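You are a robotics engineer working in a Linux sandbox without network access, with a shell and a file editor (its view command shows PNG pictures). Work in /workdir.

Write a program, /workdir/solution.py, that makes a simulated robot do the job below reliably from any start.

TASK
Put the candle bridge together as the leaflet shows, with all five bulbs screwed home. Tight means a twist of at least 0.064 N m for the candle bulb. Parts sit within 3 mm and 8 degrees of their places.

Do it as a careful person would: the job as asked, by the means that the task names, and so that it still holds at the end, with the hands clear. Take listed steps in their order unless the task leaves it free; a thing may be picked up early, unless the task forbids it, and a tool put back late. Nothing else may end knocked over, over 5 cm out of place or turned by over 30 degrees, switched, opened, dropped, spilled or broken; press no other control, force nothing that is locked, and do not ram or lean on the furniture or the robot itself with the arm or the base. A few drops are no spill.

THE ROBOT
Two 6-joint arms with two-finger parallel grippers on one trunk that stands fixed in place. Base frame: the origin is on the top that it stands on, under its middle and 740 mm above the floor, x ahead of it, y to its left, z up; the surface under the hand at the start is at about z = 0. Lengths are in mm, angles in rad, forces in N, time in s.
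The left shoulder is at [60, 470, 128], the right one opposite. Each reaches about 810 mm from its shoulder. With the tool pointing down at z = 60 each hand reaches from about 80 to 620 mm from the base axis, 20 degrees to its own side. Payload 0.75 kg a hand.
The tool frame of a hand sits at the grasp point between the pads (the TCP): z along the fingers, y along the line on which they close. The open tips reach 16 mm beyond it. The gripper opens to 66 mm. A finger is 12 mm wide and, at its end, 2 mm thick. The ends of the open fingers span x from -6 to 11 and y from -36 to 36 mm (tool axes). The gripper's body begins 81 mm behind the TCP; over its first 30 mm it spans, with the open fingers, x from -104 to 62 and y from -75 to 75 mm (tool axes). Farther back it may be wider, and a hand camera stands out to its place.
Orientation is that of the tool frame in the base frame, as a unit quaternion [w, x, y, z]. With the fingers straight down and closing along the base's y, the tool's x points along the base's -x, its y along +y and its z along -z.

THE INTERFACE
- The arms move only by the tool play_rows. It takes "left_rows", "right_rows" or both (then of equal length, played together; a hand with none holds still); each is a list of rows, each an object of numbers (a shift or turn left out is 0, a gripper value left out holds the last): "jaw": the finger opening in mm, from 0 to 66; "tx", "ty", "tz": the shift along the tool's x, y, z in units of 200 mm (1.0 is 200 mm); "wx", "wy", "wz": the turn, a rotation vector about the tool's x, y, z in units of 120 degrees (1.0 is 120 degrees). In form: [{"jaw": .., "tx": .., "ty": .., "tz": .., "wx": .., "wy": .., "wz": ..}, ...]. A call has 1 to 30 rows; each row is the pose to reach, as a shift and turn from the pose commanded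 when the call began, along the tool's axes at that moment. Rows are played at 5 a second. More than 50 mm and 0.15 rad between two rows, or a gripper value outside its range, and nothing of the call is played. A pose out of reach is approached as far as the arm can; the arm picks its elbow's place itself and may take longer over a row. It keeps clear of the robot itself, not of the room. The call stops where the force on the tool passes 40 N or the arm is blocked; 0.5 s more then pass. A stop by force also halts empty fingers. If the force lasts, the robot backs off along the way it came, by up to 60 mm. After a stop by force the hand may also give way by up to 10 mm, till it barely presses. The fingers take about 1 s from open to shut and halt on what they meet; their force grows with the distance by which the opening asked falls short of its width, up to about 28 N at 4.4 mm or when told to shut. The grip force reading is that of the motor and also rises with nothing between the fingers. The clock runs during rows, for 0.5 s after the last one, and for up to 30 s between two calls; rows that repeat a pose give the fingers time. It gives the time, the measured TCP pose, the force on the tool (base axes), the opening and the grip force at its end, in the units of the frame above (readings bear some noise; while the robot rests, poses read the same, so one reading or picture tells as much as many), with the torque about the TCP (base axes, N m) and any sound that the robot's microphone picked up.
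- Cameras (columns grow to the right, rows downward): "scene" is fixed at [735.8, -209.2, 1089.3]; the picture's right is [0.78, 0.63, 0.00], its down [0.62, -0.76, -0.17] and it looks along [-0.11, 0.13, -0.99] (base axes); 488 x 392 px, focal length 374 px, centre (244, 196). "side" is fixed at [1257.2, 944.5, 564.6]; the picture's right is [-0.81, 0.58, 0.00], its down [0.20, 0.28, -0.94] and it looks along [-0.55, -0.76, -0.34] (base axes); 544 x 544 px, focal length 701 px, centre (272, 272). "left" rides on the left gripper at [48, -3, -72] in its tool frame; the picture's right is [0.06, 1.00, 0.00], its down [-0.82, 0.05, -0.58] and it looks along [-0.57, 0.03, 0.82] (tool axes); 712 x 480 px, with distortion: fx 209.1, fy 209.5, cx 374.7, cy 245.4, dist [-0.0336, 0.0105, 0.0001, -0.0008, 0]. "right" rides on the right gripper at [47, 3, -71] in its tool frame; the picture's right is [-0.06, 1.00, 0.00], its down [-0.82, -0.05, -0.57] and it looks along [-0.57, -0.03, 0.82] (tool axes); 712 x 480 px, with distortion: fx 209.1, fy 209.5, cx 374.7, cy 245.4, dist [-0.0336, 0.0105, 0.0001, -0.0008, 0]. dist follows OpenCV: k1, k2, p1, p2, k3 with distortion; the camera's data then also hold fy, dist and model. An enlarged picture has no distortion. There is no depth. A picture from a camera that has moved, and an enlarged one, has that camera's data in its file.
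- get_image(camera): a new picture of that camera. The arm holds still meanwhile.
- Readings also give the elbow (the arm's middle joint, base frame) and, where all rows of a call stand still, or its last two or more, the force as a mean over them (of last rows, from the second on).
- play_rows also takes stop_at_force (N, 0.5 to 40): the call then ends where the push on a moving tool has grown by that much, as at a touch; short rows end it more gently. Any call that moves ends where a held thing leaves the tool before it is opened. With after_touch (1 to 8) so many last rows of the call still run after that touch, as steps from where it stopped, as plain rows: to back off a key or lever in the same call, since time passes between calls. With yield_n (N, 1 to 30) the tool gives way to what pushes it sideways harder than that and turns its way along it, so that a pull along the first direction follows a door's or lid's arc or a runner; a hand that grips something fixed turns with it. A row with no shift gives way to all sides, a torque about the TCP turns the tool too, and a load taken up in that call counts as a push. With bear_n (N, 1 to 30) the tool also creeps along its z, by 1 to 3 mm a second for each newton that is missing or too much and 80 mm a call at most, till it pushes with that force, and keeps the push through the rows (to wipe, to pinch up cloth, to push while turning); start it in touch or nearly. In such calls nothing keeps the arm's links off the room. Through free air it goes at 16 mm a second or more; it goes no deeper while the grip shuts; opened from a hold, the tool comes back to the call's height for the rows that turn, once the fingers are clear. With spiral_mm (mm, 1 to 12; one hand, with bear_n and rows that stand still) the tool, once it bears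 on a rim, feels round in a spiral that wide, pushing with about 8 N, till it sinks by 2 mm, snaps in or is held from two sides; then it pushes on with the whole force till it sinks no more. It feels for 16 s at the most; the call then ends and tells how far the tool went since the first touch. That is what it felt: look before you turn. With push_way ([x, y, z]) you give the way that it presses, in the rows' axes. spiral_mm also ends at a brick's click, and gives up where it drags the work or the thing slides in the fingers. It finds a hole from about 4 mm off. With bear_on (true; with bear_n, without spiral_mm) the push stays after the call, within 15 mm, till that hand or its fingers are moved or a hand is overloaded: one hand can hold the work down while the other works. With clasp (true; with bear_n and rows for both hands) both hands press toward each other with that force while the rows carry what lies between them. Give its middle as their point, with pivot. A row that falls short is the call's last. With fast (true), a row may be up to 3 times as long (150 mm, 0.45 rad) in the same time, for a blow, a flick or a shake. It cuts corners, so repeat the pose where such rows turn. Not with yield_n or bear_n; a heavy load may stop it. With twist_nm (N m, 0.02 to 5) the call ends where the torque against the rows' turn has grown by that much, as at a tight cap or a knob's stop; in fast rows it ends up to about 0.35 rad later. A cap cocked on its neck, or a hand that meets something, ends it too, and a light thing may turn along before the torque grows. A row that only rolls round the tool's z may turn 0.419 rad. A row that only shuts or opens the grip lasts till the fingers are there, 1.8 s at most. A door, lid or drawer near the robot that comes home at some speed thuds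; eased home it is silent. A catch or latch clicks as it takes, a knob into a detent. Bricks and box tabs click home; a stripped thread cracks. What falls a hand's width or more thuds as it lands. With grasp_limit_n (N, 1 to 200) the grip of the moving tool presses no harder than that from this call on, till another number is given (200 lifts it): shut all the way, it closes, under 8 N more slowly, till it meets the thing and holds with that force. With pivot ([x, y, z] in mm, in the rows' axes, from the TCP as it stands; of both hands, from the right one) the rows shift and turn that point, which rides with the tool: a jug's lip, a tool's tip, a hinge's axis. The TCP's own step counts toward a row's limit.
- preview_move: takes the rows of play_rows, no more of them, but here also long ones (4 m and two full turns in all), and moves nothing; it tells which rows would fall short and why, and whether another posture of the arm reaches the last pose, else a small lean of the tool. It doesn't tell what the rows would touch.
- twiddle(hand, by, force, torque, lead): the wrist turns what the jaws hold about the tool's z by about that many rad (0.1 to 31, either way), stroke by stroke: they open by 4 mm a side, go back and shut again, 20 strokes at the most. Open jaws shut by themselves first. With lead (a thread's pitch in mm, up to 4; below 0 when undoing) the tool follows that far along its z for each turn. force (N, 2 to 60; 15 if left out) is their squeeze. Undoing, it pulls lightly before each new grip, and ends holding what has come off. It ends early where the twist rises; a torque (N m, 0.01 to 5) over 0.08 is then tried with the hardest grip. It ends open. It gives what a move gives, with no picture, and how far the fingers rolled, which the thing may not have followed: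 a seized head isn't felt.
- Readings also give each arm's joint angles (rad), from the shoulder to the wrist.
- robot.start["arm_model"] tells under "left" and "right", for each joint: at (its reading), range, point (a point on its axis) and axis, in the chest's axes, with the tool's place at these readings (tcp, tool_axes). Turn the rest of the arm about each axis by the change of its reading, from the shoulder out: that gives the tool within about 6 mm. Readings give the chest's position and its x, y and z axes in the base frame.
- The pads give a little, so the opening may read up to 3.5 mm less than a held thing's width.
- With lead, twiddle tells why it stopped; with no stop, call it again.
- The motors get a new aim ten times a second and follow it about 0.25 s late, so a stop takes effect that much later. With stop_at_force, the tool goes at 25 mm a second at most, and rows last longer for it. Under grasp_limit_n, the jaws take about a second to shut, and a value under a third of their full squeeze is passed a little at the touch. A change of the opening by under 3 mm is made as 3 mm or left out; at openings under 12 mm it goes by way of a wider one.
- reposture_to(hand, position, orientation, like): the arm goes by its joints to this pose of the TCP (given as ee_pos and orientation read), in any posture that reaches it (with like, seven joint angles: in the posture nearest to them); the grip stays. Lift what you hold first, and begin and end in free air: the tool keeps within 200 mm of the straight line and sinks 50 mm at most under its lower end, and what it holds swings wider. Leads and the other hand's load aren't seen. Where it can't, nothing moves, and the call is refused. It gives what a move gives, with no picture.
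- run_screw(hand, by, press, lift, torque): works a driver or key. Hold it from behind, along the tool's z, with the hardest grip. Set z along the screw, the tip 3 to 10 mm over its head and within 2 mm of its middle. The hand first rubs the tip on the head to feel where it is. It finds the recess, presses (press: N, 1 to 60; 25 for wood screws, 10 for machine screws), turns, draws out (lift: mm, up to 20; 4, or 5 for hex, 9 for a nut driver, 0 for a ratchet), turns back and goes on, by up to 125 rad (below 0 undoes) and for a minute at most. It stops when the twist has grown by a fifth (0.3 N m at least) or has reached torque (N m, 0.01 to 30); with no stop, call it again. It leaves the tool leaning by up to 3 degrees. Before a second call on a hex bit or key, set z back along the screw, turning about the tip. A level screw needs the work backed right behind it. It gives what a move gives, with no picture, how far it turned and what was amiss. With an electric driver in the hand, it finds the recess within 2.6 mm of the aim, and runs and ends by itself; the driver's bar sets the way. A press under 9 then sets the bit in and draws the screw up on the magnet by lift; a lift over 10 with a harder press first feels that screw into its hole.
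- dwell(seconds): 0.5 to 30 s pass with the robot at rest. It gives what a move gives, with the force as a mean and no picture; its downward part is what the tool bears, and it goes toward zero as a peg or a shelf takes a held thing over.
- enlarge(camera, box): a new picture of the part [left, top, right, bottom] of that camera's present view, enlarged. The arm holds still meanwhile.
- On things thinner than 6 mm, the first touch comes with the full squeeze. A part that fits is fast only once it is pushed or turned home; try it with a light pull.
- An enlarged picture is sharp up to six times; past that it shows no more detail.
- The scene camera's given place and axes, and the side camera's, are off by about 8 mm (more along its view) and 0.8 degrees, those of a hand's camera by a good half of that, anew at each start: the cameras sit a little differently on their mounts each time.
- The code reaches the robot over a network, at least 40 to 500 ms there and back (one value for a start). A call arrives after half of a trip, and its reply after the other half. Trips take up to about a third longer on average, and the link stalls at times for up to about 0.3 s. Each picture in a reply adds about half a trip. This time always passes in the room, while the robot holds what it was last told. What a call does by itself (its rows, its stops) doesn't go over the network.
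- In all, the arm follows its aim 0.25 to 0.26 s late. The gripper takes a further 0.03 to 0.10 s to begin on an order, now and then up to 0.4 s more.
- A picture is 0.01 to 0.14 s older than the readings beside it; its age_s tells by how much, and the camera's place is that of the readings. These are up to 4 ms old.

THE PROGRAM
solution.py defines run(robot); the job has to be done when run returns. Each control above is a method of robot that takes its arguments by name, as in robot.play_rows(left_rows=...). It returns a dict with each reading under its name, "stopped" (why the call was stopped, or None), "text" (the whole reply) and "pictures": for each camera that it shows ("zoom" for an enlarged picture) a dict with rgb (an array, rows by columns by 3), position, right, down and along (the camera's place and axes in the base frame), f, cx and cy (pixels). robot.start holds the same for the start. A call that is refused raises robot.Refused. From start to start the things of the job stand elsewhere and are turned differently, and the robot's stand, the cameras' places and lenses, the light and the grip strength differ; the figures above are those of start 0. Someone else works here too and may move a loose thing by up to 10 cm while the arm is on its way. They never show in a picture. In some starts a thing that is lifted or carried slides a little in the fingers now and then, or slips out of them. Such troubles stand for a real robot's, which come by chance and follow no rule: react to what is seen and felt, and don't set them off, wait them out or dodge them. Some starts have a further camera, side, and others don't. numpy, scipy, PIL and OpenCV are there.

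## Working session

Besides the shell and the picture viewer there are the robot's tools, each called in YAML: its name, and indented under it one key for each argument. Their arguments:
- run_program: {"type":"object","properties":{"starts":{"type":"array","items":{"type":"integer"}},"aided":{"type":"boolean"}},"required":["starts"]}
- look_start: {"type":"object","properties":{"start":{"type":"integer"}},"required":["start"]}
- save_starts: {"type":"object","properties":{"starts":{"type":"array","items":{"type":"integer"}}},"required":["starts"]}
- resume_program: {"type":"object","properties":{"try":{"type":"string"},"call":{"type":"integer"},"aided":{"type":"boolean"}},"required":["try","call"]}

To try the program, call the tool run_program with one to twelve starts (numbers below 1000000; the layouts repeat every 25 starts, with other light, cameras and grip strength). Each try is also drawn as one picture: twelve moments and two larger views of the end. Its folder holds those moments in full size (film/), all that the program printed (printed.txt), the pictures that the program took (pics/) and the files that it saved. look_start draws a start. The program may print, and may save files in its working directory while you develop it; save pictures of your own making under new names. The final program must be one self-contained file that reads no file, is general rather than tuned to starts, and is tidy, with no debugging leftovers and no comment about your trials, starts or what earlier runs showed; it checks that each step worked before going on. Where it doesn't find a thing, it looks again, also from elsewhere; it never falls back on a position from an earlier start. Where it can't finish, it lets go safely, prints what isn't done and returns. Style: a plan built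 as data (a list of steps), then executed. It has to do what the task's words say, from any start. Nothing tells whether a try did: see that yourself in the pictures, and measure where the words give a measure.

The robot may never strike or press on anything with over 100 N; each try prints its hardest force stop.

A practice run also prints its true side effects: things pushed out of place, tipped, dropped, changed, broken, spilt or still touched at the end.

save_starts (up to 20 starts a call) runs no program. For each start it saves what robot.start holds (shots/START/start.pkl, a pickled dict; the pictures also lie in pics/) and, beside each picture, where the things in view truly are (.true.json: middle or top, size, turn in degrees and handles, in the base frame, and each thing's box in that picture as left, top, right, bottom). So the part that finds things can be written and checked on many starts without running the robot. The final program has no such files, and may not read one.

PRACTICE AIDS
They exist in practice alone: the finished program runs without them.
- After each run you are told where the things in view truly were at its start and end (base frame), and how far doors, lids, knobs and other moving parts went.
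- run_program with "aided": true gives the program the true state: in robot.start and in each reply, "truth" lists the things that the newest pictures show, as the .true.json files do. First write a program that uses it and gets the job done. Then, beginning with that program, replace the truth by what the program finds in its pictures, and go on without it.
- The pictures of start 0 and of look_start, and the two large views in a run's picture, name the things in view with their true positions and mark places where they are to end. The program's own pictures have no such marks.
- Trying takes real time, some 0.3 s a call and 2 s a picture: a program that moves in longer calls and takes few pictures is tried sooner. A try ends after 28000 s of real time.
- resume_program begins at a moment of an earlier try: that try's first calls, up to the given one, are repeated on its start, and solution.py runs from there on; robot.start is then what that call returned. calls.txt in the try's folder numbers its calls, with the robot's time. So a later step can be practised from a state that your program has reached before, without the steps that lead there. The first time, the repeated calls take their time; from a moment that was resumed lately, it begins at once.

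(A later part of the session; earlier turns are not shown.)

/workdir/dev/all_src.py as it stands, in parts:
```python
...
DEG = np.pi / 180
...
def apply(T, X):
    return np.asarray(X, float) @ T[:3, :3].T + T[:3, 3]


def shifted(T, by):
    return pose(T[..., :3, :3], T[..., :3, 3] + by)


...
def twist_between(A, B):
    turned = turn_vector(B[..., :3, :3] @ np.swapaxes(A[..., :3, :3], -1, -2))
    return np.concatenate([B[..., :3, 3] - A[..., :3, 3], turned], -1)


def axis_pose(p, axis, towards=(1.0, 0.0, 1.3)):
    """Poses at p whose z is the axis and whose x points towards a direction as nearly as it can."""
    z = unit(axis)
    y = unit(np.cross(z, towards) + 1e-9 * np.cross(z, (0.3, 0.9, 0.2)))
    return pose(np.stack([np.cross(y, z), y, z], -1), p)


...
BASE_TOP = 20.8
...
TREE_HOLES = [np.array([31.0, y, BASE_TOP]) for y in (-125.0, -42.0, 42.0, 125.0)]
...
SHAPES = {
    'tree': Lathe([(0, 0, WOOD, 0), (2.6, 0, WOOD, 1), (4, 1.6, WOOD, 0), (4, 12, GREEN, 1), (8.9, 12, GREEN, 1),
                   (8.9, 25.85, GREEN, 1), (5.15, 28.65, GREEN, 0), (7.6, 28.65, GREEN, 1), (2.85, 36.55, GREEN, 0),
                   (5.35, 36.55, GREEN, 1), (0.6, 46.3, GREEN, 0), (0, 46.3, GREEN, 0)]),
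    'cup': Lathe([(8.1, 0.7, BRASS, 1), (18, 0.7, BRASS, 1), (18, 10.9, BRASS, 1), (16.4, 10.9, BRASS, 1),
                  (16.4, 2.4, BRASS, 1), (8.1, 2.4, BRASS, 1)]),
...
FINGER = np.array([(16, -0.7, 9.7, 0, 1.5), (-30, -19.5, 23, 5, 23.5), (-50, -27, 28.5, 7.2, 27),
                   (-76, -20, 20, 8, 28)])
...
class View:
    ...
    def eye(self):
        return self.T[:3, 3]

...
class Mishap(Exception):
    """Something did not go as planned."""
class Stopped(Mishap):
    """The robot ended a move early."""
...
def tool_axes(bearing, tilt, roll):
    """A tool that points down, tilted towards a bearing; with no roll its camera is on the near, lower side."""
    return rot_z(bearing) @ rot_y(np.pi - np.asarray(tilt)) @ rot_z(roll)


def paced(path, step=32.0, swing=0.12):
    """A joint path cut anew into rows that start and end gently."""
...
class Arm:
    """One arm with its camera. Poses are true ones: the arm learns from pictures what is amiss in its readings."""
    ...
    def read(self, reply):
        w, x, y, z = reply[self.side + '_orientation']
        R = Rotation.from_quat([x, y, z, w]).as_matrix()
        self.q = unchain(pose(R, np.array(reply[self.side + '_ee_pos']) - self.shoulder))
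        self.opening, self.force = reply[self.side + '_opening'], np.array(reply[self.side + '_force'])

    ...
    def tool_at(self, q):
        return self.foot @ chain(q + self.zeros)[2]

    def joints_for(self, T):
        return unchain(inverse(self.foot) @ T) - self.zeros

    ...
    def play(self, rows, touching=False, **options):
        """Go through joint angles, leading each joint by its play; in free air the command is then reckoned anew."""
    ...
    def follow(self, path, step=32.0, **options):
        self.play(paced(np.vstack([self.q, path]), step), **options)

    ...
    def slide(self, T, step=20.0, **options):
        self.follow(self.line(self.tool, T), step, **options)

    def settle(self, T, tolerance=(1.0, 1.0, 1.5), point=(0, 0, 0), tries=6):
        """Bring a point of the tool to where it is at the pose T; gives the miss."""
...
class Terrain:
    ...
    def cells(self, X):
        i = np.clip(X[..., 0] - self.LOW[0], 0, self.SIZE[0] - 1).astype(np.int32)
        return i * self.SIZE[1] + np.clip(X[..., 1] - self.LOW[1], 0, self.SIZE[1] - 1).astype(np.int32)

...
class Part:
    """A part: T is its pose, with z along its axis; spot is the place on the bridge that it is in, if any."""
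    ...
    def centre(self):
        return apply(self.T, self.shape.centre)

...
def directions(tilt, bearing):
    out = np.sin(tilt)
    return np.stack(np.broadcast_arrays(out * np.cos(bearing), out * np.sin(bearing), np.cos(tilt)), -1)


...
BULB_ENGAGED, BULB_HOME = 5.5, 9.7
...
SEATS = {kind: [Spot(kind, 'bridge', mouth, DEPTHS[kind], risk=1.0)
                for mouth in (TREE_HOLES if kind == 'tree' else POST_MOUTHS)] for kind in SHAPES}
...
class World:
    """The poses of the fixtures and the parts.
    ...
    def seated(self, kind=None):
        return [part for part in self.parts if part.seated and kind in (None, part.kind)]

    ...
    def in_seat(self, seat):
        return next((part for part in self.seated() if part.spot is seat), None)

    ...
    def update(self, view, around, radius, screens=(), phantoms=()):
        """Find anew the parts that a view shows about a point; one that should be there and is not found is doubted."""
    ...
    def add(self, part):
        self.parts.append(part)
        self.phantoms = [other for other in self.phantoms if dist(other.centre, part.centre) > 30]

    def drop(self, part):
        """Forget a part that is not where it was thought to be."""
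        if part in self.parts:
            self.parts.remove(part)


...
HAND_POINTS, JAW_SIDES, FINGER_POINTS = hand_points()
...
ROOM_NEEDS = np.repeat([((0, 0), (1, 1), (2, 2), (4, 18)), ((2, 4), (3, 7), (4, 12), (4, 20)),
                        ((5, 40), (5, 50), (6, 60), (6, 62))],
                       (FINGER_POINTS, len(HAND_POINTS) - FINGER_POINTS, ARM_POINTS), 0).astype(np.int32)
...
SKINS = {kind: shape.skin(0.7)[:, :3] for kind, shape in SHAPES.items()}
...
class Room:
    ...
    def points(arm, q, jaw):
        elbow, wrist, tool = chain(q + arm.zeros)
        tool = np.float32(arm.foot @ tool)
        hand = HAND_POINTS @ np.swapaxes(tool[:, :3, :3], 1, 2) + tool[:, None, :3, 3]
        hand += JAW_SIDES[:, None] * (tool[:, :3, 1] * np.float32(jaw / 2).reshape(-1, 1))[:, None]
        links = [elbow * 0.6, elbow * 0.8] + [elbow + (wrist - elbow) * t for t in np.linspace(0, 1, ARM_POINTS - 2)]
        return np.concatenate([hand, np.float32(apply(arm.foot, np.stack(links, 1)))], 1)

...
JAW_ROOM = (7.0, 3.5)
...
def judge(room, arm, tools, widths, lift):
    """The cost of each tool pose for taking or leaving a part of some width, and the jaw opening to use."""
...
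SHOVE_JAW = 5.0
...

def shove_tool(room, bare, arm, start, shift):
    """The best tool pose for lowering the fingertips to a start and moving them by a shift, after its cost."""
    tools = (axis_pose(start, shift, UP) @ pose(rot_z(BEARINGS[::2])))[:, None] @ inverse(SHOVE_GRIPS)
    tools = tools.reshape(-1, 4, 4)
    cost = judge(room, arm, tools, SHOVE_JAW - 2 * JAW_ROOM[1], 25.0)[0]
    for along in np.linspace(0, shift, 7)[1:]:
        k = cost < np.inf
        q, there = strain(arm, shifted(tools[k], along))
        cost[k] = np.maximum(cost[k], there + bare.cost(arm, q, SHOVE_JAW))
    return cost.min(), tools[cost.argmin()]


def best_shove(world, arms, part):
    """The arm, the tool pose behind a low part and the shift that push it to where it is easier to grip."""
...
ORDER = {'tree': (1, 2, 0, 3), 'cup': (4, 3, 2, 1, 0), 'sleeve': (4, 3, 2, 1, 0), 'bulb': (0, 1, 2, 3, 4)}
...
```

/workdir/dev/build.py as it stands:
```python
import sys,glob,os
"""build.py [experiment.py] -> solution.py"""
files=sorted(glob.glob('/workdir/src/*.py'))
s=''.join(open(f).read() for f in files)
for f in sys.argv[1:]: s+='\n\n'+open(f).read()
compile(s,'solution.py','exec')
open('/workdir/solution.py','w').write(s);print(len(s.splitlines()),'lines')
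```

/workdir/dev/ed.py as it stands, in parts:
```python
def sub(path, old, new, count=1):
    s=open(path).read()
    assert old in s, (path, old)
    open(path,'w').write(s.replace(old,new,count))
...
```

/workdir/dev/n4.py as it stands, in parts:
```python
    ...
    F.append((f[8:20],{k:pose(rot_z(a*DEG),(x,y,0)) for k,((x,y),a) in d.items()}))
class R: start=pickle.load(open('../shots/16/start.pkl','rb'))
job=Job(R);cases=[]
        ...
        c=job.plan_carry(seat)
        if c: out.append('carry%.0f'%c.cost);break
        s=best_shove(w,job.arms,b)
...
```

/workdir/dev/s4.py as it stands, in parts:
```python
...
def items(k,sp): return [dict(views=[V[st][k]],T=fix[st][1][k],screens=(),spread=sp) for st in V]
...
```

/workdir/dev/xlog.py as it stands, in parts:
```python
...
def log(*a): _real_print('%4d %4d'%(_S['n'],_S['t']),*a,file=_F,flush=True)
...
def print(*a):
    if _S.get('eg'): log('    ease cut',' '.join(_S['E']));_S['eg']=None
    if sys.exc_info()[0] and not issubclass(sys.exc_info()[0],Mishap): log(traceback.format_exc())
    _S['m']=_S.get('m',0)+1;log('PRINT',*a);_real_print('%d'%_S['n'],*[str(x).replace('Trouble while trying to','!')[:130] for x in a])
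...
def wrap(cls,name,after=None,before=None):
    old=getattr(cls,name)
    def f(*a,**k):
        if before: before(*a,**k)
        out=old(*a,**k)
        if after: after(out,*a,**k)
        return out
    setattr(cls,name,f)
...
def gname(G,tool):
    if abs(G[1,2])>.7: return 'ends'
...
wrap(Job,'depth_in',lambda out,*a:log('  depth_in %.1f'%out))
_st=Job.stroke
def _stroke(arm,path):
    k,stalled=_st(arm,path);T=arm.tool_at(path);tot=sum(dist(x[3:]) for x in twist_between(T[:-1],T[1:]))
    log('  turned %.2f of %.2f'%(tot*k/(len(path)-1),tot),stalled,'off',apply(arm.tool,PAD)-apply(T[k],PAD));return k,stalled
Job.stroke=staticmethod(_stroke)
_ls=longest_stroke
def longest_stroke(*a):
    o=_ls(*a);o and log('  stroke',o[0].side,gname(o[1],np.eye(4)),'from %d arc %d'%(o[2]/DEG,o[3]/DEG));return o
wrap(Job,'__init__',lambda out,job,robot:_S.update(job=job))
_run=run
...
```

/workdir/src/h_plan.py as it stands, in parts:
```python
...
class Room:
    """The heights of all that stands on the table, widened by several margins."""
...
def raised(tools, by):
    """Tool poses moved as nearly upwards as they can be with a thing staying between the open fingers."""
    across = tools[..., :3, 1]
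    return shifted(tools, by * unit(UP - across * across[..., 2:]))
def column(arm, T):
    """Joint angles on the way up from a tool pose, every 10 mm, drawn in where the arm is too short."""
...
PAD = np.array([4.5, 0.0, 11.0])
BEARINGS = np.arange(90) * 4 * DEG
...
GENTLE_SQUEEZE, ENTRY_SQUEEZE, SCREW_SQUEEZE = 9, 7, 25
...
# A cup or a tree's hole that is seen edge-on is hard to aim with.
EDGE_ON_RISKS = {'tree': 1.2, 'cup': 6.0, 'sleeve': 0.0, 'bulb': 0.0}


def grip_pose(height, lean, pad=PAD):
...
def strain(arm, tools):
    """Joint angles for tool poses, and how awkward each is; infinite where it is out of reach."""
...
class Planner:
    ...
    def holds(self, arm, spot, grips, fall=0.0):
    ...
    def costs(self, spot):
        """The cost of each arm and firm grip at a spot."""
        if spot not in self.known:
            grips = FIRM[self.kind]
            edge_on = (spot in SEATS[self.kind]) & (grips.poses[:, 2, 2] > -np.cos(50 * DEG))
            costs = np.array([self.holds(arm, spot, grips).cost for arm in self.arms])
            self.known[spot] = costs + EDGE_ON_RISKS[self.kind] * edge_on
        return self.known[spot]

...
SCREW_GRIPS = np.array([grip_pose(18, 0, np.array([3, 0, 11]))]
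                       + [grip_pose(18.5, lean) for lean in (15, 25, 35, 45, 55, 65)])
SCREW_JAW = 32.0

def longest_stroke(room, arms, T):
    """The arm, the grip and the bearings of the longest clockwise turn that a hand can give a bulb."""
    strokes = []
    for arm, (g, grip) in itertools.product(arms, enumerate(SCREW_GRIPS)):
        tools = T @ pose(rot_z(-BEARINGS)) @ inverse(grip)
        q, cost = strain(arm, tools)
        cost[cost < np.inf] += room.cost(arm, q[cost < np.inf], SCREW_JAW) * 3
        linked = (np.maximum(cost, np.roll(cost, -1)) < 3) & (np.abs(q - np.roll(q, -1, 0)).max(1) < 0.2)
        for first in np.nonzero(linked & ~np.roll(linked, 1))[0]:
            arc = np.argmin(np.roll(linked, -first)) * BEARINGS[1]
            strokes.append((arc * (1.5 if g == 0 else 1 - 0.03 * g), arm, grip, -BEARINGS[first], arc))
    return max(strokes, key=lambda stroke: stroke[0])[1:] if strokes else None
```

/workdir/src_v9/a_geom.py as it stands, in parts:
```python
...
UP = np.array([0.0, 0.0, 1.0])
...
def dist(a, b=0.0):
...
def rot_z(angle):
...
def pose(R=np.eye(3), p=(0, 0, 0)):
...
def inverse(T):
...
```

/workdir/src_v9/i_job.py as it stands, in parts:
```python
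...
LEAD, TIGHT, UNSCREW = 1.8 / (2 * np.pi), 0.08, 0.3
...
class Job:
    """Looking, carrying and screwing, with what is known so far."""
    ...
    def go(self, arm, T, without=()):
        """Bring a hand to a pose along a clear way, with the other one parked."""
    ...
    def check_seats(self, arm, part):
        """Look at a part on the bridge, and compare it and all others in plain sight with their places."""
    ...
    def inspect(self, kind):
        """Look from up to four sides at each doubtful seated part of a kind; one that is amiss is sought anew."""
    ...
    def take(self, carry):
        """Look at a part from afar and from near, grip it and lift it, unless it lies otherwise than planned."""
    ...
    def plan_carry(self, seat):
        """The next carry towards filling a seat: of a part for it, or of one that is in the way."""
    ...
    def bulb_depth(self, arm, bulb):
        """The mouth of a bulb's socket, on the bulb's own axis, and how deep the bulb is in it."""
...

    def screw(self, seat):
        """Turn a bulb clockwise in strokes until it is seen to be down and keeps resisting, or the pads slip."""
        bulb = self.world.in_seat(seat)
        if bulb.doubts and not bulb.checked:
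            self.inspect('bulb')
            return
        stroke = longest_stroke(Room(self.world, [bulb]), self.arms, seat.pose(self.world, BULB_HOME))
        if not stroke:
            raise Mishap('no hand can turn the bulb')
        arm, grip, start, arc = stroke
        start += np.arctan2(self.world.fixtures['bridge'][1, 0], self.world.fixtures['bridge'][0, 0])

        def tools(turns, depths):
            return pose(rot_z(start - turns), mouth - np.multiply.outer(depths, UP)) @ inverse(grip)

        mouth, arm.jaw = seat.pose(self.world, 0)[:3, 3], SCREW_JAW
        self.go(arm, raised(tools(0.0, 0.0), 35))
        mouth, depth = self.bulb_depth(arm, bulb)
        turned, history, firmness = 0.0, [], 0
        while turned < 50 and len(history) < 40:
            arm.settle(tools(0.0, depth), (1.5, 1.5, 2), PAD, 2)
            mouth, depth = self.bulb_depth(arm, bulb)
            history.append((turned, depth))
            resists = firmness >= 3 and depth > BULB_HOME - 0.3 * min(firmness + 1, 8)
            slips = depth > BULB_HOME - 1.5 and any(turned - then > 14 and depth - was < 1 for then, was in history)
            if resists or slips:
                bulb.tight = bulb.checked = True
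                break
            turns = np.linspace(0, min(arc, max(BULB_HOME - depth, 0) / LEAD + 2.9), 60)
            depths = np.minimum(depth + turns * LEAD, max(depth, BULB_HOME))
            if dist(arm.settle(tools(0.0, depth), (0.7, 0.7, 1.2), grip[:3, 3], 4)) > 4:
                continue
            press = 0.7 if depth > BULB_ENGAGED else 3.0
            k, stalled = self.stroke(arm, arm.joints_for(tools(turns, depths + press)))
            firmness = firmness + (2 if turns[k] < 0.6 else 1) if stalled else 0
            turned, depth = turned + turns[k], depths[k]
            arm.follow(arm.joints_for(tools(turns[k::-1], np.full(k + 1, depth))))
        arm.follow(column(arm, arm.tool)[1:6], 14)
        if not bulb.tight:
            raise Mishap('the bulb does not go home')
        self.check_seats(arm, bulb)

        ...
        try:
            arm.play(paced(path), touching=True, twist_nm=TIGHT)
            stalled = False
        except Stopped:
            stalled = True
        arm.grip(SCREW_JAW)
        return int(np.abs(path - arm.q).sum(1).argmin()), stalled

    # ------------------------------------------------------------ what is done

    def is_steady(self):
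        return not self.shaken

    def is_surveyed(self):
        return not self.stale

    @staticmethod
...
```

```bash
cd /workdir/src; cat ../dev/ed.py; cat > /tmp/e1.py <<'E'
exec(open('/workdir/dev/ed.py').read())
s=open('i_job.py').read()
a=s.index("    def screw(self, seat):");b=s.index("    # ------------------------------------------------------------ what is done")
new='''    def screw(self, seat):
        """Bring a hand down round a bulb, turn the bulb home and lift the hand off."""
        bulb = self.world.in_seat(seat)
        if bulb.doubts and not bulb.checked:
            self.inspect('bulb')
            return
        orbit = widest_orbit(Room(self.world, [bulb]), self.arms, seat.pose(self.world, BULB_HOME))
        if not orbit:
            raise Mishap('no hand can turn the bulb')
        arm, gate = orbit.arm, orbit.gate()
        arm.jaw = SCREW_JAW
        self.go(arm, raised(orbit.tools(gate, 0.0), 35))
        orbit.mouth, orbit.depth = self.bulb_depth(arm, bulb)
        arm.slide(orbit.tools(gate), 12)
        try:
            self.turn_home(arm, bulb, orbit)
        finally:
            if arm.jaw < SCREW_JAW:
                arm.grip(SCREW_JAW)
            orbit.swing_to(gate)
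            arm.follow(column(arm, arm.tool)[1:6], 14)
        self.check_seats(arm, bulb)

    def turn_home(self, arm, bulb, orbit):
        """Turn a bulb clockwise in strokes until it is seen to be down and keeps resisting, or the pads slip."""
        turned, history, firmness = 0.0, [], 0
        while turned < 50 and len(history) < 40:
            orbit.swing_to(0.0)
            arm.settle(orbit.tools(0.0), (1.5, 1.5, 2), PAD, 2)
            orbit.mouth, orbit.depth = _, depth = self.bulb_depth(arm, bulb)
            history.append((turned, depth))
            resists = firmness >= 3 and depth > BULB_HOME - 0.3 * min(firmness + 1, 8)
            slips = depth > BULB_HOME - 1.5 and any(turned - then > 14 and depth - was < 1 for then, was in history)
            if resists or slips:
                bulb.tight = bulb.checked = True
                return
            if dist(arm.settle(orbit.tools(0.0), (0.7, 0.7, 1.2), orbit.grip[:3, 3], 4)) < 4:
                angle, stalled = self.stroke(arm, orbit)
                firmness = firmness + (2 if angle < 0.6 else 1) if stalled else 0
                turned += angle
        raise Mishap('the bulb does not go home')

    @staticmethod
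    def stroke(arm, orbit):
        """Grip a bulb, turn it along its thread and let go; gives the angle turned and whether the twist rose."""
        turns = np.linspace(0, min(orbit.arc, max(BULB_HOME - orbit.depth, 0) / LEAD + 2.9), 60)
        depths = np.minimum(orbit.depth + turns * LEAD, max(orbit.depth, BULB_HOME))
        path = arm.joints_for(orbit.tools(turns, depths + (0.7 if orbit.depth > BULB_ENGAGED else 3.0)))
        if abs(arm.grip(0, SCREW_SQUEEZE) - 16.5) > 3:
            raise Mishap('the fingers missed the bulb')
        try:
            arm.play(paced(path), touching=True, twist_nm=TIGHT)
            stalled = False
        except Stopped:
            stalled = True
        arm.grip(SCREW_JAW)
        reached = np.abs(path - arm.q).sum(1).argmin()
        orbit.depth = depths[reached]
        return turns[reached], stalled

'''
open('i_job.py','w').write(s[:a]+new+s[b:])
s=open('h_plan.py').read()
a=s.index("def longest_stroke")
s=s[:a]+'''class Orbit:
    """A hand's way round a bulb, clockwise over an arc from a start; the bulb is at a depth below a mouth."""

    def __init__(self, arm, grip, start, arc, mouth):
        self.arm, self.grip, self.start, self.arc = arm, grip, start, arc
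        self.mouth, self.depth = mouth, BULB_HOME
        self.turns = np.linspace(0, arc, int(arc / BEARINGS[1]) + 2)

    def tools(self, turns, depths=None):
        feet = self.mouth - np.multiply.outer(self.depth if depths is None else depths, UP)
        return pose(rot_z(self.start - turns), feet) @ inverse(self.grip)

    def gate(self):
        """The first turn at which the hand can rise without its fingers being drawn against the bulb."""
        arm = self.arm
        drifts = [abs((arm.tool_at(column(arm, T)[5]) - T)[:3, 3] @ T[:3, 1]) for T in self.tools(self.turns)]
        return self.turns[np.maximum(drifts, 1.0).argmin()]

    def swing_to(self, turn):
        """Take the open hand round the bulb from where it is."""
        now = self.turns[np.abs(self.arm.joints_for(self.tools(self.turns)) - self.arm.q).sum(1).argmin()]
        if now != turn:
            self.arm.follow(self.arm.joints_for(self.tools(np.linspace(now, turn, 60))))


def widest_orbit(room, arms, T):
    """The longest clockwise turn that a hand can give a bulb that is home at the pose T."""
    orbits, heading = [], np.arctan2(T[1, 0], T[0, 0])
    for arm, (g, grip) in itertools.product(arms, enumerate(SCREW_GRIPS)):
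        tools = T @ pose(rot_z(-BEARINGS)) @ inverse(grip)
        q, cost = strain(arm, tools)
        cost[cost < np.inf] += room.cost(arm, q[cost < np.inf], SCREW_JAW) * 3
        linked = (np.maximum(cost, np.roll(cost, -1)) < 3) & (np.abs(q - np.roll(q, -1, 0)).max(1) < 0.2)
        for first in np.nonzero(linked & ~np.roll(linked, 1))[0]:
            arc = np.argmin(np.roll(linked, -first)) * BEARINGS[1]
            orbit = Orbit(arm, grip, heading - BEARINGS[first], arc, T[:3, 3] + BULB_HOME * UP)
            orbits.append((arc * (1.5 if g == 0 else 1 - 0.03 * g), orbit))
    return max(orbits, key=lambda pair: pair[0])[1] if orbits else None
'''
s=s.replace('''            costs = np.array([self.holds(arm, spot, grips).cost for arm in self.arms])
            self.known[spot] = costs + EDGE_ON_RISKS[self.kind] * edge_on
''','''            level = bool(spot.fixture) & (grips.poses[:, 0, 2] < -0.99)
            costs = np.array([self.holds(arm, spot, grips).cost for arm in self.arms])
            self.known[spot] = costs + EDGE_ON_RISKS[self.kind] * edge_on + LEVEL_RISK * level
''')
s=s.replace('''EDGE_ON_RISKS = {'tree': 1.2, 'cup': 6.0, 'sleeve': 0.0, 'bulb': 0.0}
''','''EDGE_ON_RISKS = {'tree': 1.2, 'cup': 6.0, 'sleeve': 0.0, 'bulb': 0.0}
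LEVEL_RISK = 6.0
''')
open('h_plan.py','w').write(s)
E
python3 /tmp/e1.py; grep -n "def axis_pose" -A12 a_geom.py; grep -n "def find_again" -A22 i_job.py; grep -n "class Part" -A45 f_parts.py
```

```text
def sub(path, old, new, count=1):
    s=open(path).read()
    assert old in s, (path, old)
    open(path,'w').write(s.replace(old,new,count))
def between(path,a,b,new):
    s=open(path).read();i=s.index(a);j=s.index(b,i) if b else len(s)
    open(path,'w').write(s[:i]+new+s[j:])
94:def axis_pose(p, axis, towards=(1.0, 0.0, 1.3)):
95-    """Poses at p whose z is the axis and whose x points towards a direction as nearly as it can."""
96-    z = unit(axis)
97-    y = unit(np.cross(z, towards) + 1e-9 * np.cross(z, (0.3, 0.9, 0.2)))
98-    return pose(np.stack([np.cross(y, z), y, z], -1), p)
99-
100-
101-def turn_onto(a, b):
102-    """The least rotation vector that takes direction a to direction b."""
103-    return unit(np.cross(a, b)) * angle_between(a, b)
104-
105-
106-# ---------------------------------------------------------------- shapes
290:    def find_again(self, arm, part):
291-        """The part that a hovering hand sees where one was thought to be."""
292-        view, was = arm.look(2, part.centre), part.centre
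293-        if part.spot:
294-            self.find_bridge(arm, view, was)
295-        if (part.exact or part.spot) and self.pinpoint(arm, view, part):
296-            return part
297-        if part.spot:
298-            self.world.drop(part)
299-        seen = [other for other in self.world.update(view, was, 70, self.in_the_way(arm))
300-                if other.kind == part.kind and dist(other.centre, was) < 25]
301-        found = min(seen, key=lambda other: dist(other.centre, was), default=part)
302-        if seen:
303-            self.world.drop(part)
304-        if found in self.world.parts and (self.pinpoint(arm, view, found) or not found.doubts):
305-            return found
306-        self.world.drop(part)
307-        if part.kind in self.world.short_of():
308-            self.world.phantoms.append(part)
309-            self.stale = True
310-        raise Mishap(f'a {part.kind} is not where it was')
311-
312-    def take(self, carry):
103:class Part:
104-    """A part: T is its pose, with z along its axis; spot is the place on the bridge that it is in, if any."""
105-
106-    def __init__(self, kind, T, score=0.0):
107-        self.kind, self.shape, self.T, self.score = kind, SHAPES[kind], T, score
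108-        self.share, self.spot, self.failures, self.doubts = 0.6, None, 0, 0
109-        self.exact = self.seated = self.checked = self.tight = False
110-
111-    @property
112-    def centre(self):
113-        return apply(self.T, self.shape.centre)
114-
115-    @property
116-    def axis(self):
117-        return self.T[:3, 2]
118-
119-    @property
120-    def solid(self):
121-        return self.shape, self.T
122-
123-    def leeway(self):
124-        """The twists about its middle, as columns, by which it may be off; in a wide socket it can lean."""
125-        if self.seated:
126-            return spread_of((0.8, 0.8, 1.2), 0.025)
127-        if not self.spot:
128-            return spread_of((1.5, 1.5, 1.2), 0.04) if self.exact else spread_of((2.5, 2.5, 2.0), 0.09)
129-        spread = spread_of(1.2, 0.12)
130-        spread[:3] += np.cross(spread[3:].T, self.axis * (self.shape.centre[2] - 6)).T
131-        return spread
132-
133-    def lift_onto(self, terrain, eye):
134-        """One picture tells depth poorly: a part that seems slightly sunk is drawn towards the eye until it rests."""
135-        centre, axis = self.centre, self.axis
136-        if self.kind in ('cup', 'sleeve') and abs(axis[2]) > np.cos(6 * DEG):
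137-            axis = UP * np.sign(axis[2])
138-        sunk = STENCILS[self.kind].resting_height(terrain, terrain.least, centre[None], axis[None])[0] - centre[2]
139-        if 0 < sunk < 5:
140-            centre = centre + (eye - centre) * sunk / (eye[2] - centre[2])
141-        self.T = axis_pose(centre - axis * self.shape.centre[2], axis)
142-
143-
144-def directions(tilt, bearing):
145-    out = np.sin(tilt)
146-    return np.stack(np.broadcast_arrays(out * np.cos(bearing), out * np.sin(bearing), np.cos(tilt)), -1)
147-
148-
```

```bash
cd /workdir/src; python3 - <<'E'
exec(open('/workdir/dev/ed.py').read())
sub('i_job.py','''            orbit.mouth, orbit.depth = _, depth = self.bulb_depth(arm, bulb)
''','''            orbit.mouth, depth = self.bulb_depth(arm, bulb)
            orbit.depth = depth
''')
E
cd ../dev; cat > n5.py <<'E'
from lib import *
import re,ast
rng=np.random.default_rng(int(sys.argv[1]));F=[]
for f in sorted(glob.glob('../runs/04[47]_*/log.txt')):
    l=next(l for l in open(f) if 'SURVEY' in l);d=ast.literal_eval(l[l.index('{'):l.index('}')+1])
    F.append((f[8:20],{k:pose(rot_z(a*DEG),(x,y,0)) for k,((x,y),a) in d.items()}))
class R: start=pickle.load(open('../shots/16/start.pkl','rb'))
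job=Job(R);sh=SHAPES['tree']
def seat_part(w,k,j):
    s=SEATS[k][j];p=Part(k,s.pose(w,9.7 if k=='bulb' else s.at_rest));p.spot,p.seated=s,True;w.add(p)
for it in range(int(sys.argv[2])):
    name,fx=F[rng.integers(len(F))];w=job.world=World(dict(fx));j0=rng.choice([0,1,1,2,2,3]);B=fx['bridge']
    for k in ORDER:
        for j in ORDER[k]:
            if (k,j)!=('tree',j0): seat_part(w,k,j)
    room=Room(w)
    while True:
        c=np.array([rng.uniform(12,42),TREE_HOLES[j0][1]+rng.uniform(-55,55),BASE_TOP+sh.r+.2]);a=directions(np.pi/2,rng.uniform(0,7))
        T=B@axis_pose(c-a*sh.centre[2],a);X=apply(T,SKINS['tree'][::10])
        if (room.maps[0].take(room.cells(X))<=22).all(): break
    b=Part('tree',T);b.exact=True;w.add(b);out=[];t0=time.process_time()
    for n in range(5):
        seat=next(SEATS['tree'][j] for j in ORDER['tree'] if not w.in_seat(SEATS['tree'][j]))
        cy=job.plan_carry(seat)
        if cy and cy.part is b: out.append('carry%.0f'%cy.cost);break
        if cy: out.append('moved%.0f>%s'%(cy.cost,cy.spot.fixture));w.drop(cy.part);seat_part(w,'tree',SEATS['tree'].index(seat));continue
        s=best_shove(w,job.arms,b)
        if s: out.append('shove%s'%np.int_(s[2][:2]));b.T=shifted(b.T,s[2]);
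        if s and apply(inverse(B),b.centre)[0]>50: b.T=shifted(b.T,-BASE_TOP*UP*(b.centre[2]>20))
        if s: continue
        near=min(w.seated('tree'),key=lambda p:dist(p.centre,b.centre))
        if dist(near.centre,b.centre)<70 and not any('moved' in o or 'unseat' in o for o in out): near.seated=False;out.append('unseat');continue
        out.append('STUCK');break
    print(it,name,j0,np.int_(c[:2]),a[:2],*out,np.int_(apply(inverse(B),b.centre)),'%.0fs'%(time.process_time()-t0),flush=True)
E
(timeout 200 python3 n5.py 1 30 > n5a.txt &) ; timeout 200 python3 n5.py 2 30 > n5b.txt; cat n5a.txt n5b.txt
```

```text
0 044_start420 2 [40  2] [0.94 0.35] unseat moved7>None STUCK [40  2 29] 11s
1 044_start406 1 [ 28 -93] [ 0.53 -0.85] carry13 [ 28 -93  29] 1s
2 047_start419 2 [21 73] [-0.52  0.85] shove[-6 24] unseat moved4>bridge STUCK [16 98 29] 16s
3 044_start402 1 [ 16 -52] [0.15 0.99] carry9 [ 16 -52  29] 2s
4 047_start403 1 [ 34 -66] [-0.97 -0.25] carry12 [ 34 -66  29] 1s
5 044_start402 3 [ 40 149] [-0.8 -0.6] carry11 [ 40 149  29] 1s
6 047_start423 1 [30  3] [0.96 0.27] carry14 [30  3 29] 1s
7 047_start416 2 [25 -6] [-0.22 -0.98] unseat STUCK [25 -6 29] 11s
8 047_start417 3 [29 98] [ 0.92 -0.39] carry12 [29 98 29] 1s
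9 047_start412 2 [27 69] [0.51 0.86] carry8 [27 69 29] 2s
10 047_start412 2 [32 73] [0.23 0.97] carry8 [32 73 29] 1s
11 047_start412 2 [37 83] [-0.99 -0.16] carry12 [37 83 29] 1s
12 047_start413 1 [ 37 -65] [0.06 1.  ] carry8 [ 37 -65  29] 2s
13 047_start415 2 [36 93] [0.49 0.87] carry9 [36 93 29] 0s
14 044_start401 1 [ 38 -50] [-0.55 -0.83] carry8 [ 38 -50  29] 2s
15 047_start421 0 [ 32 -78] [ 0.88 -0.48] carry11 [ 32 -78  29] 1s
16 044_start420 3 [31 97] [ 0.62 -0.79] carry12 [31 97 29] 1s
17 047_start421 1 [ 36 -90] [ 0.88 -0.48] carry14 [ 36 -90  29] 1s
18 044_start420 0 [  23 -145] [ 0.13 -0.99] carry8 [  23 -145   29] 2s
19 047_start416 1 [ 24 -85] [-0.28 -0.96] unseat moved6>bridge STUCK [ 24 -85  29] 13s
20 047_start417 1 [ 33 -25] [-0.99  0.12] carry8 [ 33 -25  29] 2s
21 047_start421 3 [ 30 159] [-0.73  0.68] carry10 [ 30 159  29] 1s
22 047_start435 2 [17 96] [-0.13  0.99] carry12 [17 96 29] 2s
23 044_start404 1 [ 32 -82] [-0.87  0.49] carry22 [ 32 -82  29] 1s
24 044_start401 1 [ 31 -46] [-0.57 -0.82] carry8 [ 31 -46  29] 2s
25 044_start411 3 [ 33 110] [-1.  0.] carry6 [ 33 110  29] 2s
26 047_start412 1 [ 15 -74] [-0.4   0.91] carry15 [ 15 -74  29] 1s
27 044_start405 1 [35 -9] [ 0.57 -0.82] carry13 [35 -9 29] 1s
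28 047_start416 2 [39 62] [-0.94 -0.35] carry13 [39 62 29] 1s
29 047_start412 0 [  26 -156] [0.6 0.8] carry12 [  26 -156   29] 1s
0 047_start419 1 [ 30 -16] [0.25 0.97] carry9 [ 30 -16  29] 3s
1 047_start421 0 [  20 -107] [-0.7  -0.71] carry12 [  20 -107   29] 1s
2 044_start407 0 [  23 -159] [-0.75  0.66] carry16 [  23 -159   29] 1s
3 047_start412 2 [38 72] [-0.61  0.79] carry12 [38 72 29] 1s
4 047_start421 3 [ 26 146] [0.73 0.68] carry7 [ 26 146  29] 2s
5 044_start420 0 [ 18 -82] [ 0.05 -1.  ] unseat moved8>None STUCK [ 18 -82  29] 11s
6 044_start420 3 [ 31 114] [-0.89 -0.46] carry8 [ 31 114  29] 2s
7 047_start417 2 [37 35] [ 1.   -0.04] carry8 [37 35 29] 2s
8 044_start411 2 [36 41] [ 0.13 -0.99] carry8 [36 41 29] 2s
9 047_start414 1 [ 27 -73] [0.76 0.65] carry12 [ 27 -73  29] 1s
10 047_start403 0 [  33 -129] [1. 0.] carry7 [  33 -129   29] 2s
11 044_start408 3 [ 23 177] [-0.54 -0.84] carry10 [ 23 177  29] 1s
12 044_start402 2 [24  8] [0.36 0.93] shove[  7 -23] unseat moved7>None STUCK [ 31 -15  29] 15s
13 044_start420 1 [ 30 -84] [0.99 0.14] carry13 [ 30 -84  29] 1s
14 047_start419 2 [30 42] [0.96 0.27] shove[  4 -24] carry14 [34 17 29] 5s
15 047_start418 2 [29 54] [-0.92 -0.39] carry8 [29 54 29] 2s
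16 047_start412 3 [35 71] [-0.48  0.87] carry13 [35 71 29] 1s
17 044_start420 0 [  36 -167] [0.92 0.39] carry11 [  36 -167   29] 1s
18 047_start403 3 [ 23 110] [-0.87 -0.5 ] carry6 [ 23 110  29] 2s
19 047_start414 0 [  21 -112] [-0.41  0.91] carry8 [  21 -112   29] 2s
20 047_start415 3 [40 76] [0.11 0.99] carry4 [40 76 29] 0s
21 047_start435 2 [35 -5] [0.27 0.96] carry12 [35 -5 29] 1s
22 044_start402 1 [32  2] [ 0.98 -0.21] carry13 [32  2 29] 1s
23 044_start406 2 [14 15] [-0.36 -0.93] unseat moved7>None STUCK [14 15 29] 15s
24 044_start400 1 [25 -8] [ 0.87 -0.49] unseat STUCK [25 -8 29] 13s
25 047_start417 2 [35 31] [0.86 0.51] carry9 [35 31 29] 2s
26 044_start410 2 [41 -8] [ 0.99 -0.1 ] carry14 [41 -8 29] 1s
27 047_start414 2 [33  8] [-0.77 -0.64] carry14 [33  8 29] 1s
28 047_start412 1 [ 32 -74] [-0.23  0.97] carry13 [ 32 -74  29] 1s
29 044_start405 1 [ 36 -84] [0.88 0.47] carry14 [ 36 -84  29] 1s
```

```bash
cd /workdir/dev; sed -e 's/^        near=min.*$//' -e 's/^        if dist(near.*$//' n5.py > n6.py; python3 - <<'E'
s=open('/workdir/dev/n6.py').read()
s=s.replace("job=Job(R);","""
def shove_tool(room, bare, arm, start, shift):
    swing, tilt, roll = np.mgrid[-90:91:15, 0:61:10, -180:180:20].reshape(3, -1) * DEG
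    R = tool_axes(np.arctan2(*(start - arm.shoulder)[1::-1]) + swing, tilt, roll)
    tools = pose(R, start - R @ PAD)
    cost = judge(room, arm, tools, SHOVE_JAW - 2 * JAW_ROOM[1], 25.0)[0]
    for along in np.linspace(0, shift, 7)[1:]:
        k = cost < np.inf
        q, there = strain(arm, shifted(tools[k], along))
        cost[k] = np.maximum(cost[k], there + bare.cost(arm, q, SHOVE_JAW))
    return cost.min(), tools[cost.argmin()]
job=Job(R);""")
open('/workdir/dev/n6.py','w').write(s)
E
(timeout 280 python3 n6.py 1 30 > n5a.txt &) ; timeout 280 python3 n6.py 2 30 > n5b.txt; sleep 5; cat n5a.txt n5b.txt | grep -E "shove|STUCK"
```

```text
0 044_start420 2 [40  2] [0.94 0.35] STUCK [40  2 29] 9s
2 047_start419 2 [21 73] [-0.52  0.85] shove[-6 24] STUCK [16 98 29] 11s
7 047_start416 2 [25 -6] [-0.22 -0.98] STUCK [25 -6 29] 5s
19 047_start416 1 [ 24 -85] [-0.28 -0.96] STUCK [ 24 -85  29] 7s
5 044_start420 0 [ 18 -82] [ 0.05 -1.  ] STUCK [ 18 -82  29] 6s
12 044_start402 2 [24  8] [0.36 0.93] shove[  7 -23] STUCK [ 31 -15  29] 9s
14 047_start419 2 [30 42] [0.96 0.27] shove[  4 -24] carry14 [34 17 29] 7s
23 044_start406 2 [14 15] [-0.36 -0.93] STUCK [14 15 29] 6s
24 044_start400 1 [25 -8] [ 0.87 -0.49] STUCK [25 -8 29] 5s
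```

```bash
cd /workdir/dev; python3 - <<'E'
s=open('xlog.py').read()
a=s.index('_st=Job.stroke');b=s.index("wrap(Job,'__init__'")
s=s[:a]+'''_st=Job.stroke
def _stroke(arm,orbit):
    angle,stalled=_st(arm,orbit);log('  turned %.2f'%angle,stalled,'off',apply(arm.tool,PAD)-apply(orbit.tools(angle),PAD));return angle,stalled
Job.stroke=staticmethod(_stroke)
wrap(Orbit,'gate',lambda out,o:log('  stroke',o.arm.side,gname(o.grip,np.eye(4)),'from %d arc %d gate %d'%(o.start/DEG,o.arc/DEG,out/DEG)))
'''+s[b:]
open('xlog.py','w').write(s)
E
cat > m1.py <<'E'
from lib import *
import re,ast
F=[]
for f in sorted(glob.glob('../runs/04[47]_*/log.txt')):
    l=next(l for l in open(f) if 'SURVEY' in l);d=ast.literal_eval(l[l.index('{'):l.index('}')+1])
    F.append((f[8:20],{k:pose(rot_z(a*DEG),(x,y,0)) for k,((x,y),a) in d.items()}))
class R: start=pickle.load(open('../shots/16/start.pkl','rb'))
S={}
def play(arm,rows,touching=False,**o):
    rows=np.array(rows)
    if 'twist_nm' in o:
        T=arm.tool_at(np.vstack([arm.q,rows]));ang=np.cumsum([dist(t[3:]) for t in twist_between(T[:-1],T[1:])])
        k=np.searchsorted(S['d']+ang*LEAD,9.9)
        if k<len(rows): arm.q=rows[k];S['d']=9.9;raise Stopped('x')
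        S['d']+=ang[-1]*LEAD
    elif arm.jaw>0 and S.get('bulb'):
        fine=np.vstack([np.linspace(a,b,4) for a,b in zip(np.vstack([arm.q,rows]),rows)])
        X=apply(S['bulb'].spot.pose(job.world,S['d']),SKINS['bulb'][::15])
        for T in arm.tool_at(fine):
            Y=apply(inverse(T),X);near=(Y[:,2]<16)&(Y[:,2]>-76)
            l,r,inner=(np.interp(-Y[:,2],-FINGER[:,0],FINGER[:,k]) for k in(1,2,3))
            near&=(Y[:,0]>l-2)&(Y[:,0]<r+2)&(np.abs(Y[:,1])<45)
            if near.any(): S['gap']=min(S['gap'],(16+inner-np.abs(Y[:,1]))[near].min())
        S['cost']=max(S['cost'],S['room'].cost(arm,fine,32.).max())
    arm.q=rows[-1];S['n']+=1
Arm.play=play
def grip(arm,jaw,force=0): arm.jaw=jaw;arm.opening=max(jaw,16.5);return arm.opening
Arm.grip=grip
Job.check_seats=lambda *a:None
Job.bulb_depth=lambda job,arm,b:(b.spot.pose(job.world,0)[:3,3],S['d'])
for name,fx in F:
    job=Job(R);w=job.world=World(dict(fx));out=[]
    for k in ORDER:
        for j in ORDER[k]:
            s=SEATS[k][j];p=Part(k,s.pose(w,s.at_rest));p.spot,p.seated=s,True;w.add(p)
            if k=='bulb':
                S.update(d=4.5,gap=99,n=0,bulb=p,cost=0,room=Room(w,[p]));o=widest_orbit(S['room'],job.arms,s.pose(w,9.7))
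                job.screw(s);p.T=s.pose(w,9.9);out.append('%s g%3d/%3d gap%.1f c%.1f %s|'%(o.arm.side[0],o.gate()/DEG,o.arc/DEG,S['gap'],S['cost'],'' if p.tight else 'LOOSE'))
    print(name[-3:],*out,flush=True)
E
time python3 m1.py; python3 lint.py
```

```text
400 r g  0/328 gap6.9 c0.0 | r g162/328 gap6.9 c0.0 | r g  7/128 gap6.8 c0.4 | l g 27/168 gap7.0 c0.0 | l g  0/328 gap6.9 c0.0 |
401 r g  0/328 gap6.9 c0.0 | r g  0/328 gap6.9 c0.0 | r g  7/124 gap6.8 c0.4 | l g162/328 gap7.0 c0.0 | l g  0/328 gap6.9 c0.0 |
402 r g  0/328 gap6.9 c0.0 | r g  0/328 gap6.9 c0.0 | r g162/328 gap6.9 c0.0 | l g  0/112 gap6.8 c0.4 | l g  0/328 gap6.9 c0.0 |
404 r g  0/328 gap6.9 c0.0 | r g  0/328 gap6.8 c0.0 | r g  0/328 gap6.9 c0.4 | l g  0/119 gap6.8 c0.4 | l g  0/328 gap6.9 c0.4 |
405 r g  0/328 gap6.8 c0.0 | r g162/328 gap6.9 c0.0 | r g 12/119 gap6.9 c0.4 | l g  0/328 gap6.8 c0.4 | l g  0/328 gap6.9 c0.4 |
406 r g  0/328 gap6.8 c0.0 | r g162/328 gap6.9 c0.4 | l g  0/128 gap6.8 cinf | l g  0/328 gap6.8 cinf | l g  0/328 gap6.9 c0.0 |
407 r g  0/332 gap6.9 c0.0 | r g  0/328 gap6.9 c0.0 | r g  0/328 gap6.8 c0.0 | l g  7/124 gap6.8 c0.4 | l g165/328 gap6.9 c0.4 |
408 r g  0/328 gap6.9 c0.0 | r g  7/144 gap6.8 c0.4 | l g  7/124 gap6.8 c0.4 | l g 23/180 gap6.9 c0.4 | l g  0/328 gap6.9 c0.0 |
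409 r g  0/328 gap6.9 c0.0 | r g  0/328 gap6.9 c0.0 | r g  7/148 gap6.8 c0.4 | l g  0/156 gap6.8 cinf | l g  0/332 gap6.9 cinf |
410 r g  0/328 gap6.9 c0.0 | r g  0/328 gap6.9 c0.0 | r g165/328 gap7.0 c0.0 | l g 23/164 gap7.0 c0.4 | l g  0/328 gap6.9 c0.4 |
411 r g  0/328 gap6.9 c0.0 | r g  0/328 gap7.0 c0.0 | r g162/328 gap6.9 c0.0 | l g  0/160 gap7.0 cinf | l g  0/328 gap6.8 cinf |
420 r g  0/328 gap6.8 c0.0 | r g162/328 gap7.0 c0.0 | r g  7/124 gap6.8 c0.4 | l g 23/176 gap6.9 c0.0 | l g  0/328 gap6.9 c0.0 |
403 r g  0/328 gap6.9 c0.0 | r g  0/328 gap6.8 c0.4 | l g 11/136 gap6.8 c0.4 | l g  0/328 gap6.9 c0.4 | l g  0/328 gap6.8 c0.0 |
412 r g  0/328 gap6.8 c0.0 | r g165/328 gap6.9 c0.0 | r g  7/128 gap6.8 c0.4 | l g  0/328 gap6.8 c0.4 | l g  0/332 gap6.9 c0.4 |
413 r g  0/328 gap6.8 c0.0 | r g165/328 gap6.9 c0.0 | r g  7/128 gap6.8 c0.4 | l g162/328 gap7.0 c0.4 | l g  0/328 gap6.9 c0.4 |
414 r g  0/332 gap6.8 c0.0 | r g162/328 gap6.9 c0.4 | l g  7/128 gap6.8 c0.4 | l g165/328 gap6.9 c0.0 | l g  0/328 gap6.9 c0.0 |
415 r g  0/328 gap6.9 c0.0 | r g  0/328 gap6.9 c0.0 | r g  7/140 gap6.7 c0.4 | l g  0/160 gap6.8 cinf | l g  0/332 gap6.9 cinf |
416 r g  0/328 gap6.9 c0.0 | r g 15/168 gap6.9 c0.0 | r g  8/119 gap6.8 c0.4 | l g 15/168 gap6.9 c0.4 | l g  0/328 gap6.8 c0.4 |
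417 r g  0/328 gap6.9 c0.0 | r g162/328 gap6.9 c0.4 | l g  0/119 gap6.8 c1.2 | l g158/328 gap7.0 c1.2 | l g  0/328 gap6.8 c0.0 |
418 r g  0/328 gap6.9 c0.0 | r g 11/168 gap6.9 c0.0 | l g  0/119 gap6.8 c0.4 | l g  0/176 gap6.9 cinf | l g  0/328 gap6.9 cinf |
419 r g  0/328 gap6.9 c0.0 | r g  0/328 gap6.8 cinf | l g  8/119 gap6.8 cinf | l g 27/168 gap7.0 c0.4 | l g  0/328 gap6.9 c0.0 |
421 r g  0/332 gap6.8 c0.0 | r g162/328 gap6.9 c0.0 | r g  7/132 gap6.8 c0.4 | l g  0/136 gap6.7 cinf | l g  0/332 gap6.9 cinf |
423 r g  0/328 gap6.9 c0.0 | r g  0/332 gap6.8 c0.0 | r g  0/328 gap6.8 c0.0 | l g  0/124 gap6.8 c1.2 | l g  0/328 gap6.9 c1.2 |
435 r g  0/328 gap6.8 c0.0 | r g  0/328 gap6.9 c0.0 | r g162/328 gap6.9 c0.0 | l g  0/328 gap6.9 c0.4 | l g  0/328 gap6.9 c0.4 |
unused arg hides eye
unused arg outline eye
real	0m57.983s
user	0m57.230s
sys	0m0.708s
```

```bash
cd /workdir/dev; python3 - <<'E'
s=open('m1.py').read()
s=s.replace("        S['cost']=max(","""        c=S['room'].cost(arm,fine,32.)
        if c.max()>1:
            k=np.nonzero(c>1)[0];X=Room.points(arm,fine[k[:1]],32.)[0];N=ROOM_NEEDS[:,1];sp=X[:,2]-N[:,1]-S['room'].maps.take(S['room'].cells(X)+N[:,0]*S['room'].maps[0].size);i=sp.argmin()
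            f=sys._getframe(1);print('   ',arm.side,f.f_code.co_name,f.f_back.f_code.co_name,f.f_back.f_lineno,k[0],k[-1],len(fine),c.max(),'pt',i,HAND_POINTS[min(i,len(HAND_POINTS)-1)],apply(inverse(job.world.fixtures['bridge']),X[i]),sp[i])
        S['cost']=max(""").replace("for name,fx in F:","for name,fx in [f for f in F if f[0][-3:] in ('406','415','419','417')]:")
open('m2.py','w').write(s)
E
python3 m2.py
```

```text
    left travel go 2041 122 130 140 inf pt 186 [  28.28  -28.28 -190.  ] [-294.67  240.96  313.29] -6.7086181640625
    left travel go 2041 5 12 124 inf pt 186 [  28.28  -28.28 -190.  ] [-294.67  240.96  313.29] -6.7073974609375
406 r g  0/328 gap6.8 c0.0 | r g162/328 gap6.9 c0.4 | l g  0/128 gap6.8 cinf | l g  0/328 gap6.8 cinf | l g  0/328 gap6.9 c0.0 |
    left travel go 2041 103 125 152 inf pt 185 [  28.28  -28.28 -190.  ] [-303.22  327.16  319.31] -0.6922607421875
    left travel go 2041 18 38 148 inf pt 185 [  28.28  -28.28 -190.  ] [-303.48  327.57  319.7 ] -0.3016357421875
415 r g  0/328 gap6.9 c0.0 | r g  0/328 gap6.9 c0.0 | r g  7/140 gap6.7 c0.4 | l g  0/160 gap6.8 cinf | l g  0/332 gap6.9 cinf |
    left travel go 2041 118 128 140 1.2 pt 186 [  28.28  -28.28 -190.  ] [-268.28  282.89  319.82] -0.17877197265625
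    left travel go 2041 7 14 100 1.2 pt 186 [  28.28  -28.28 -190.  ] [-267.74  281.47  317.91] -2.0850830078125
417 r g  0/328 gap6.9 c0.0 | r g162/328 gap6.9 c0.4 | l g  0/119 gap6.8 c1.2 | l g158/328 gap7.0 c1.2 | l g  0/328 gap6.8 c0.0 |
    right travel go 2041 58 64 72 inf pt 185 [  28.28  -28.28 -190.  ] [-266.13 -312.62  283.79] -35.213043212890625
    right travel park 2054 3 9 192 inf pt 185 [  28.28  -28.28 -190.  ] [-266.41 -312.89  284.26] -35.742279052734375
419 r g  0/328 gap6.9 c0.0 | r g  0/328 gap6.8 cinf | l g  8/119 gap6.8 cinf | l g 27/168 gap7.0 c0.4 | l g  0/328 gap6.9 c0.0 |
```

```bash
cd /workdir; cp -r src src_v10; cd dev; python3 build.py xlog.py; python3 -c "import ast;ast.parse(open('/workdir/solution.py').read())"; wc -l ../solution.py
```

```text
2783 lines
2783 ../solution.py
```

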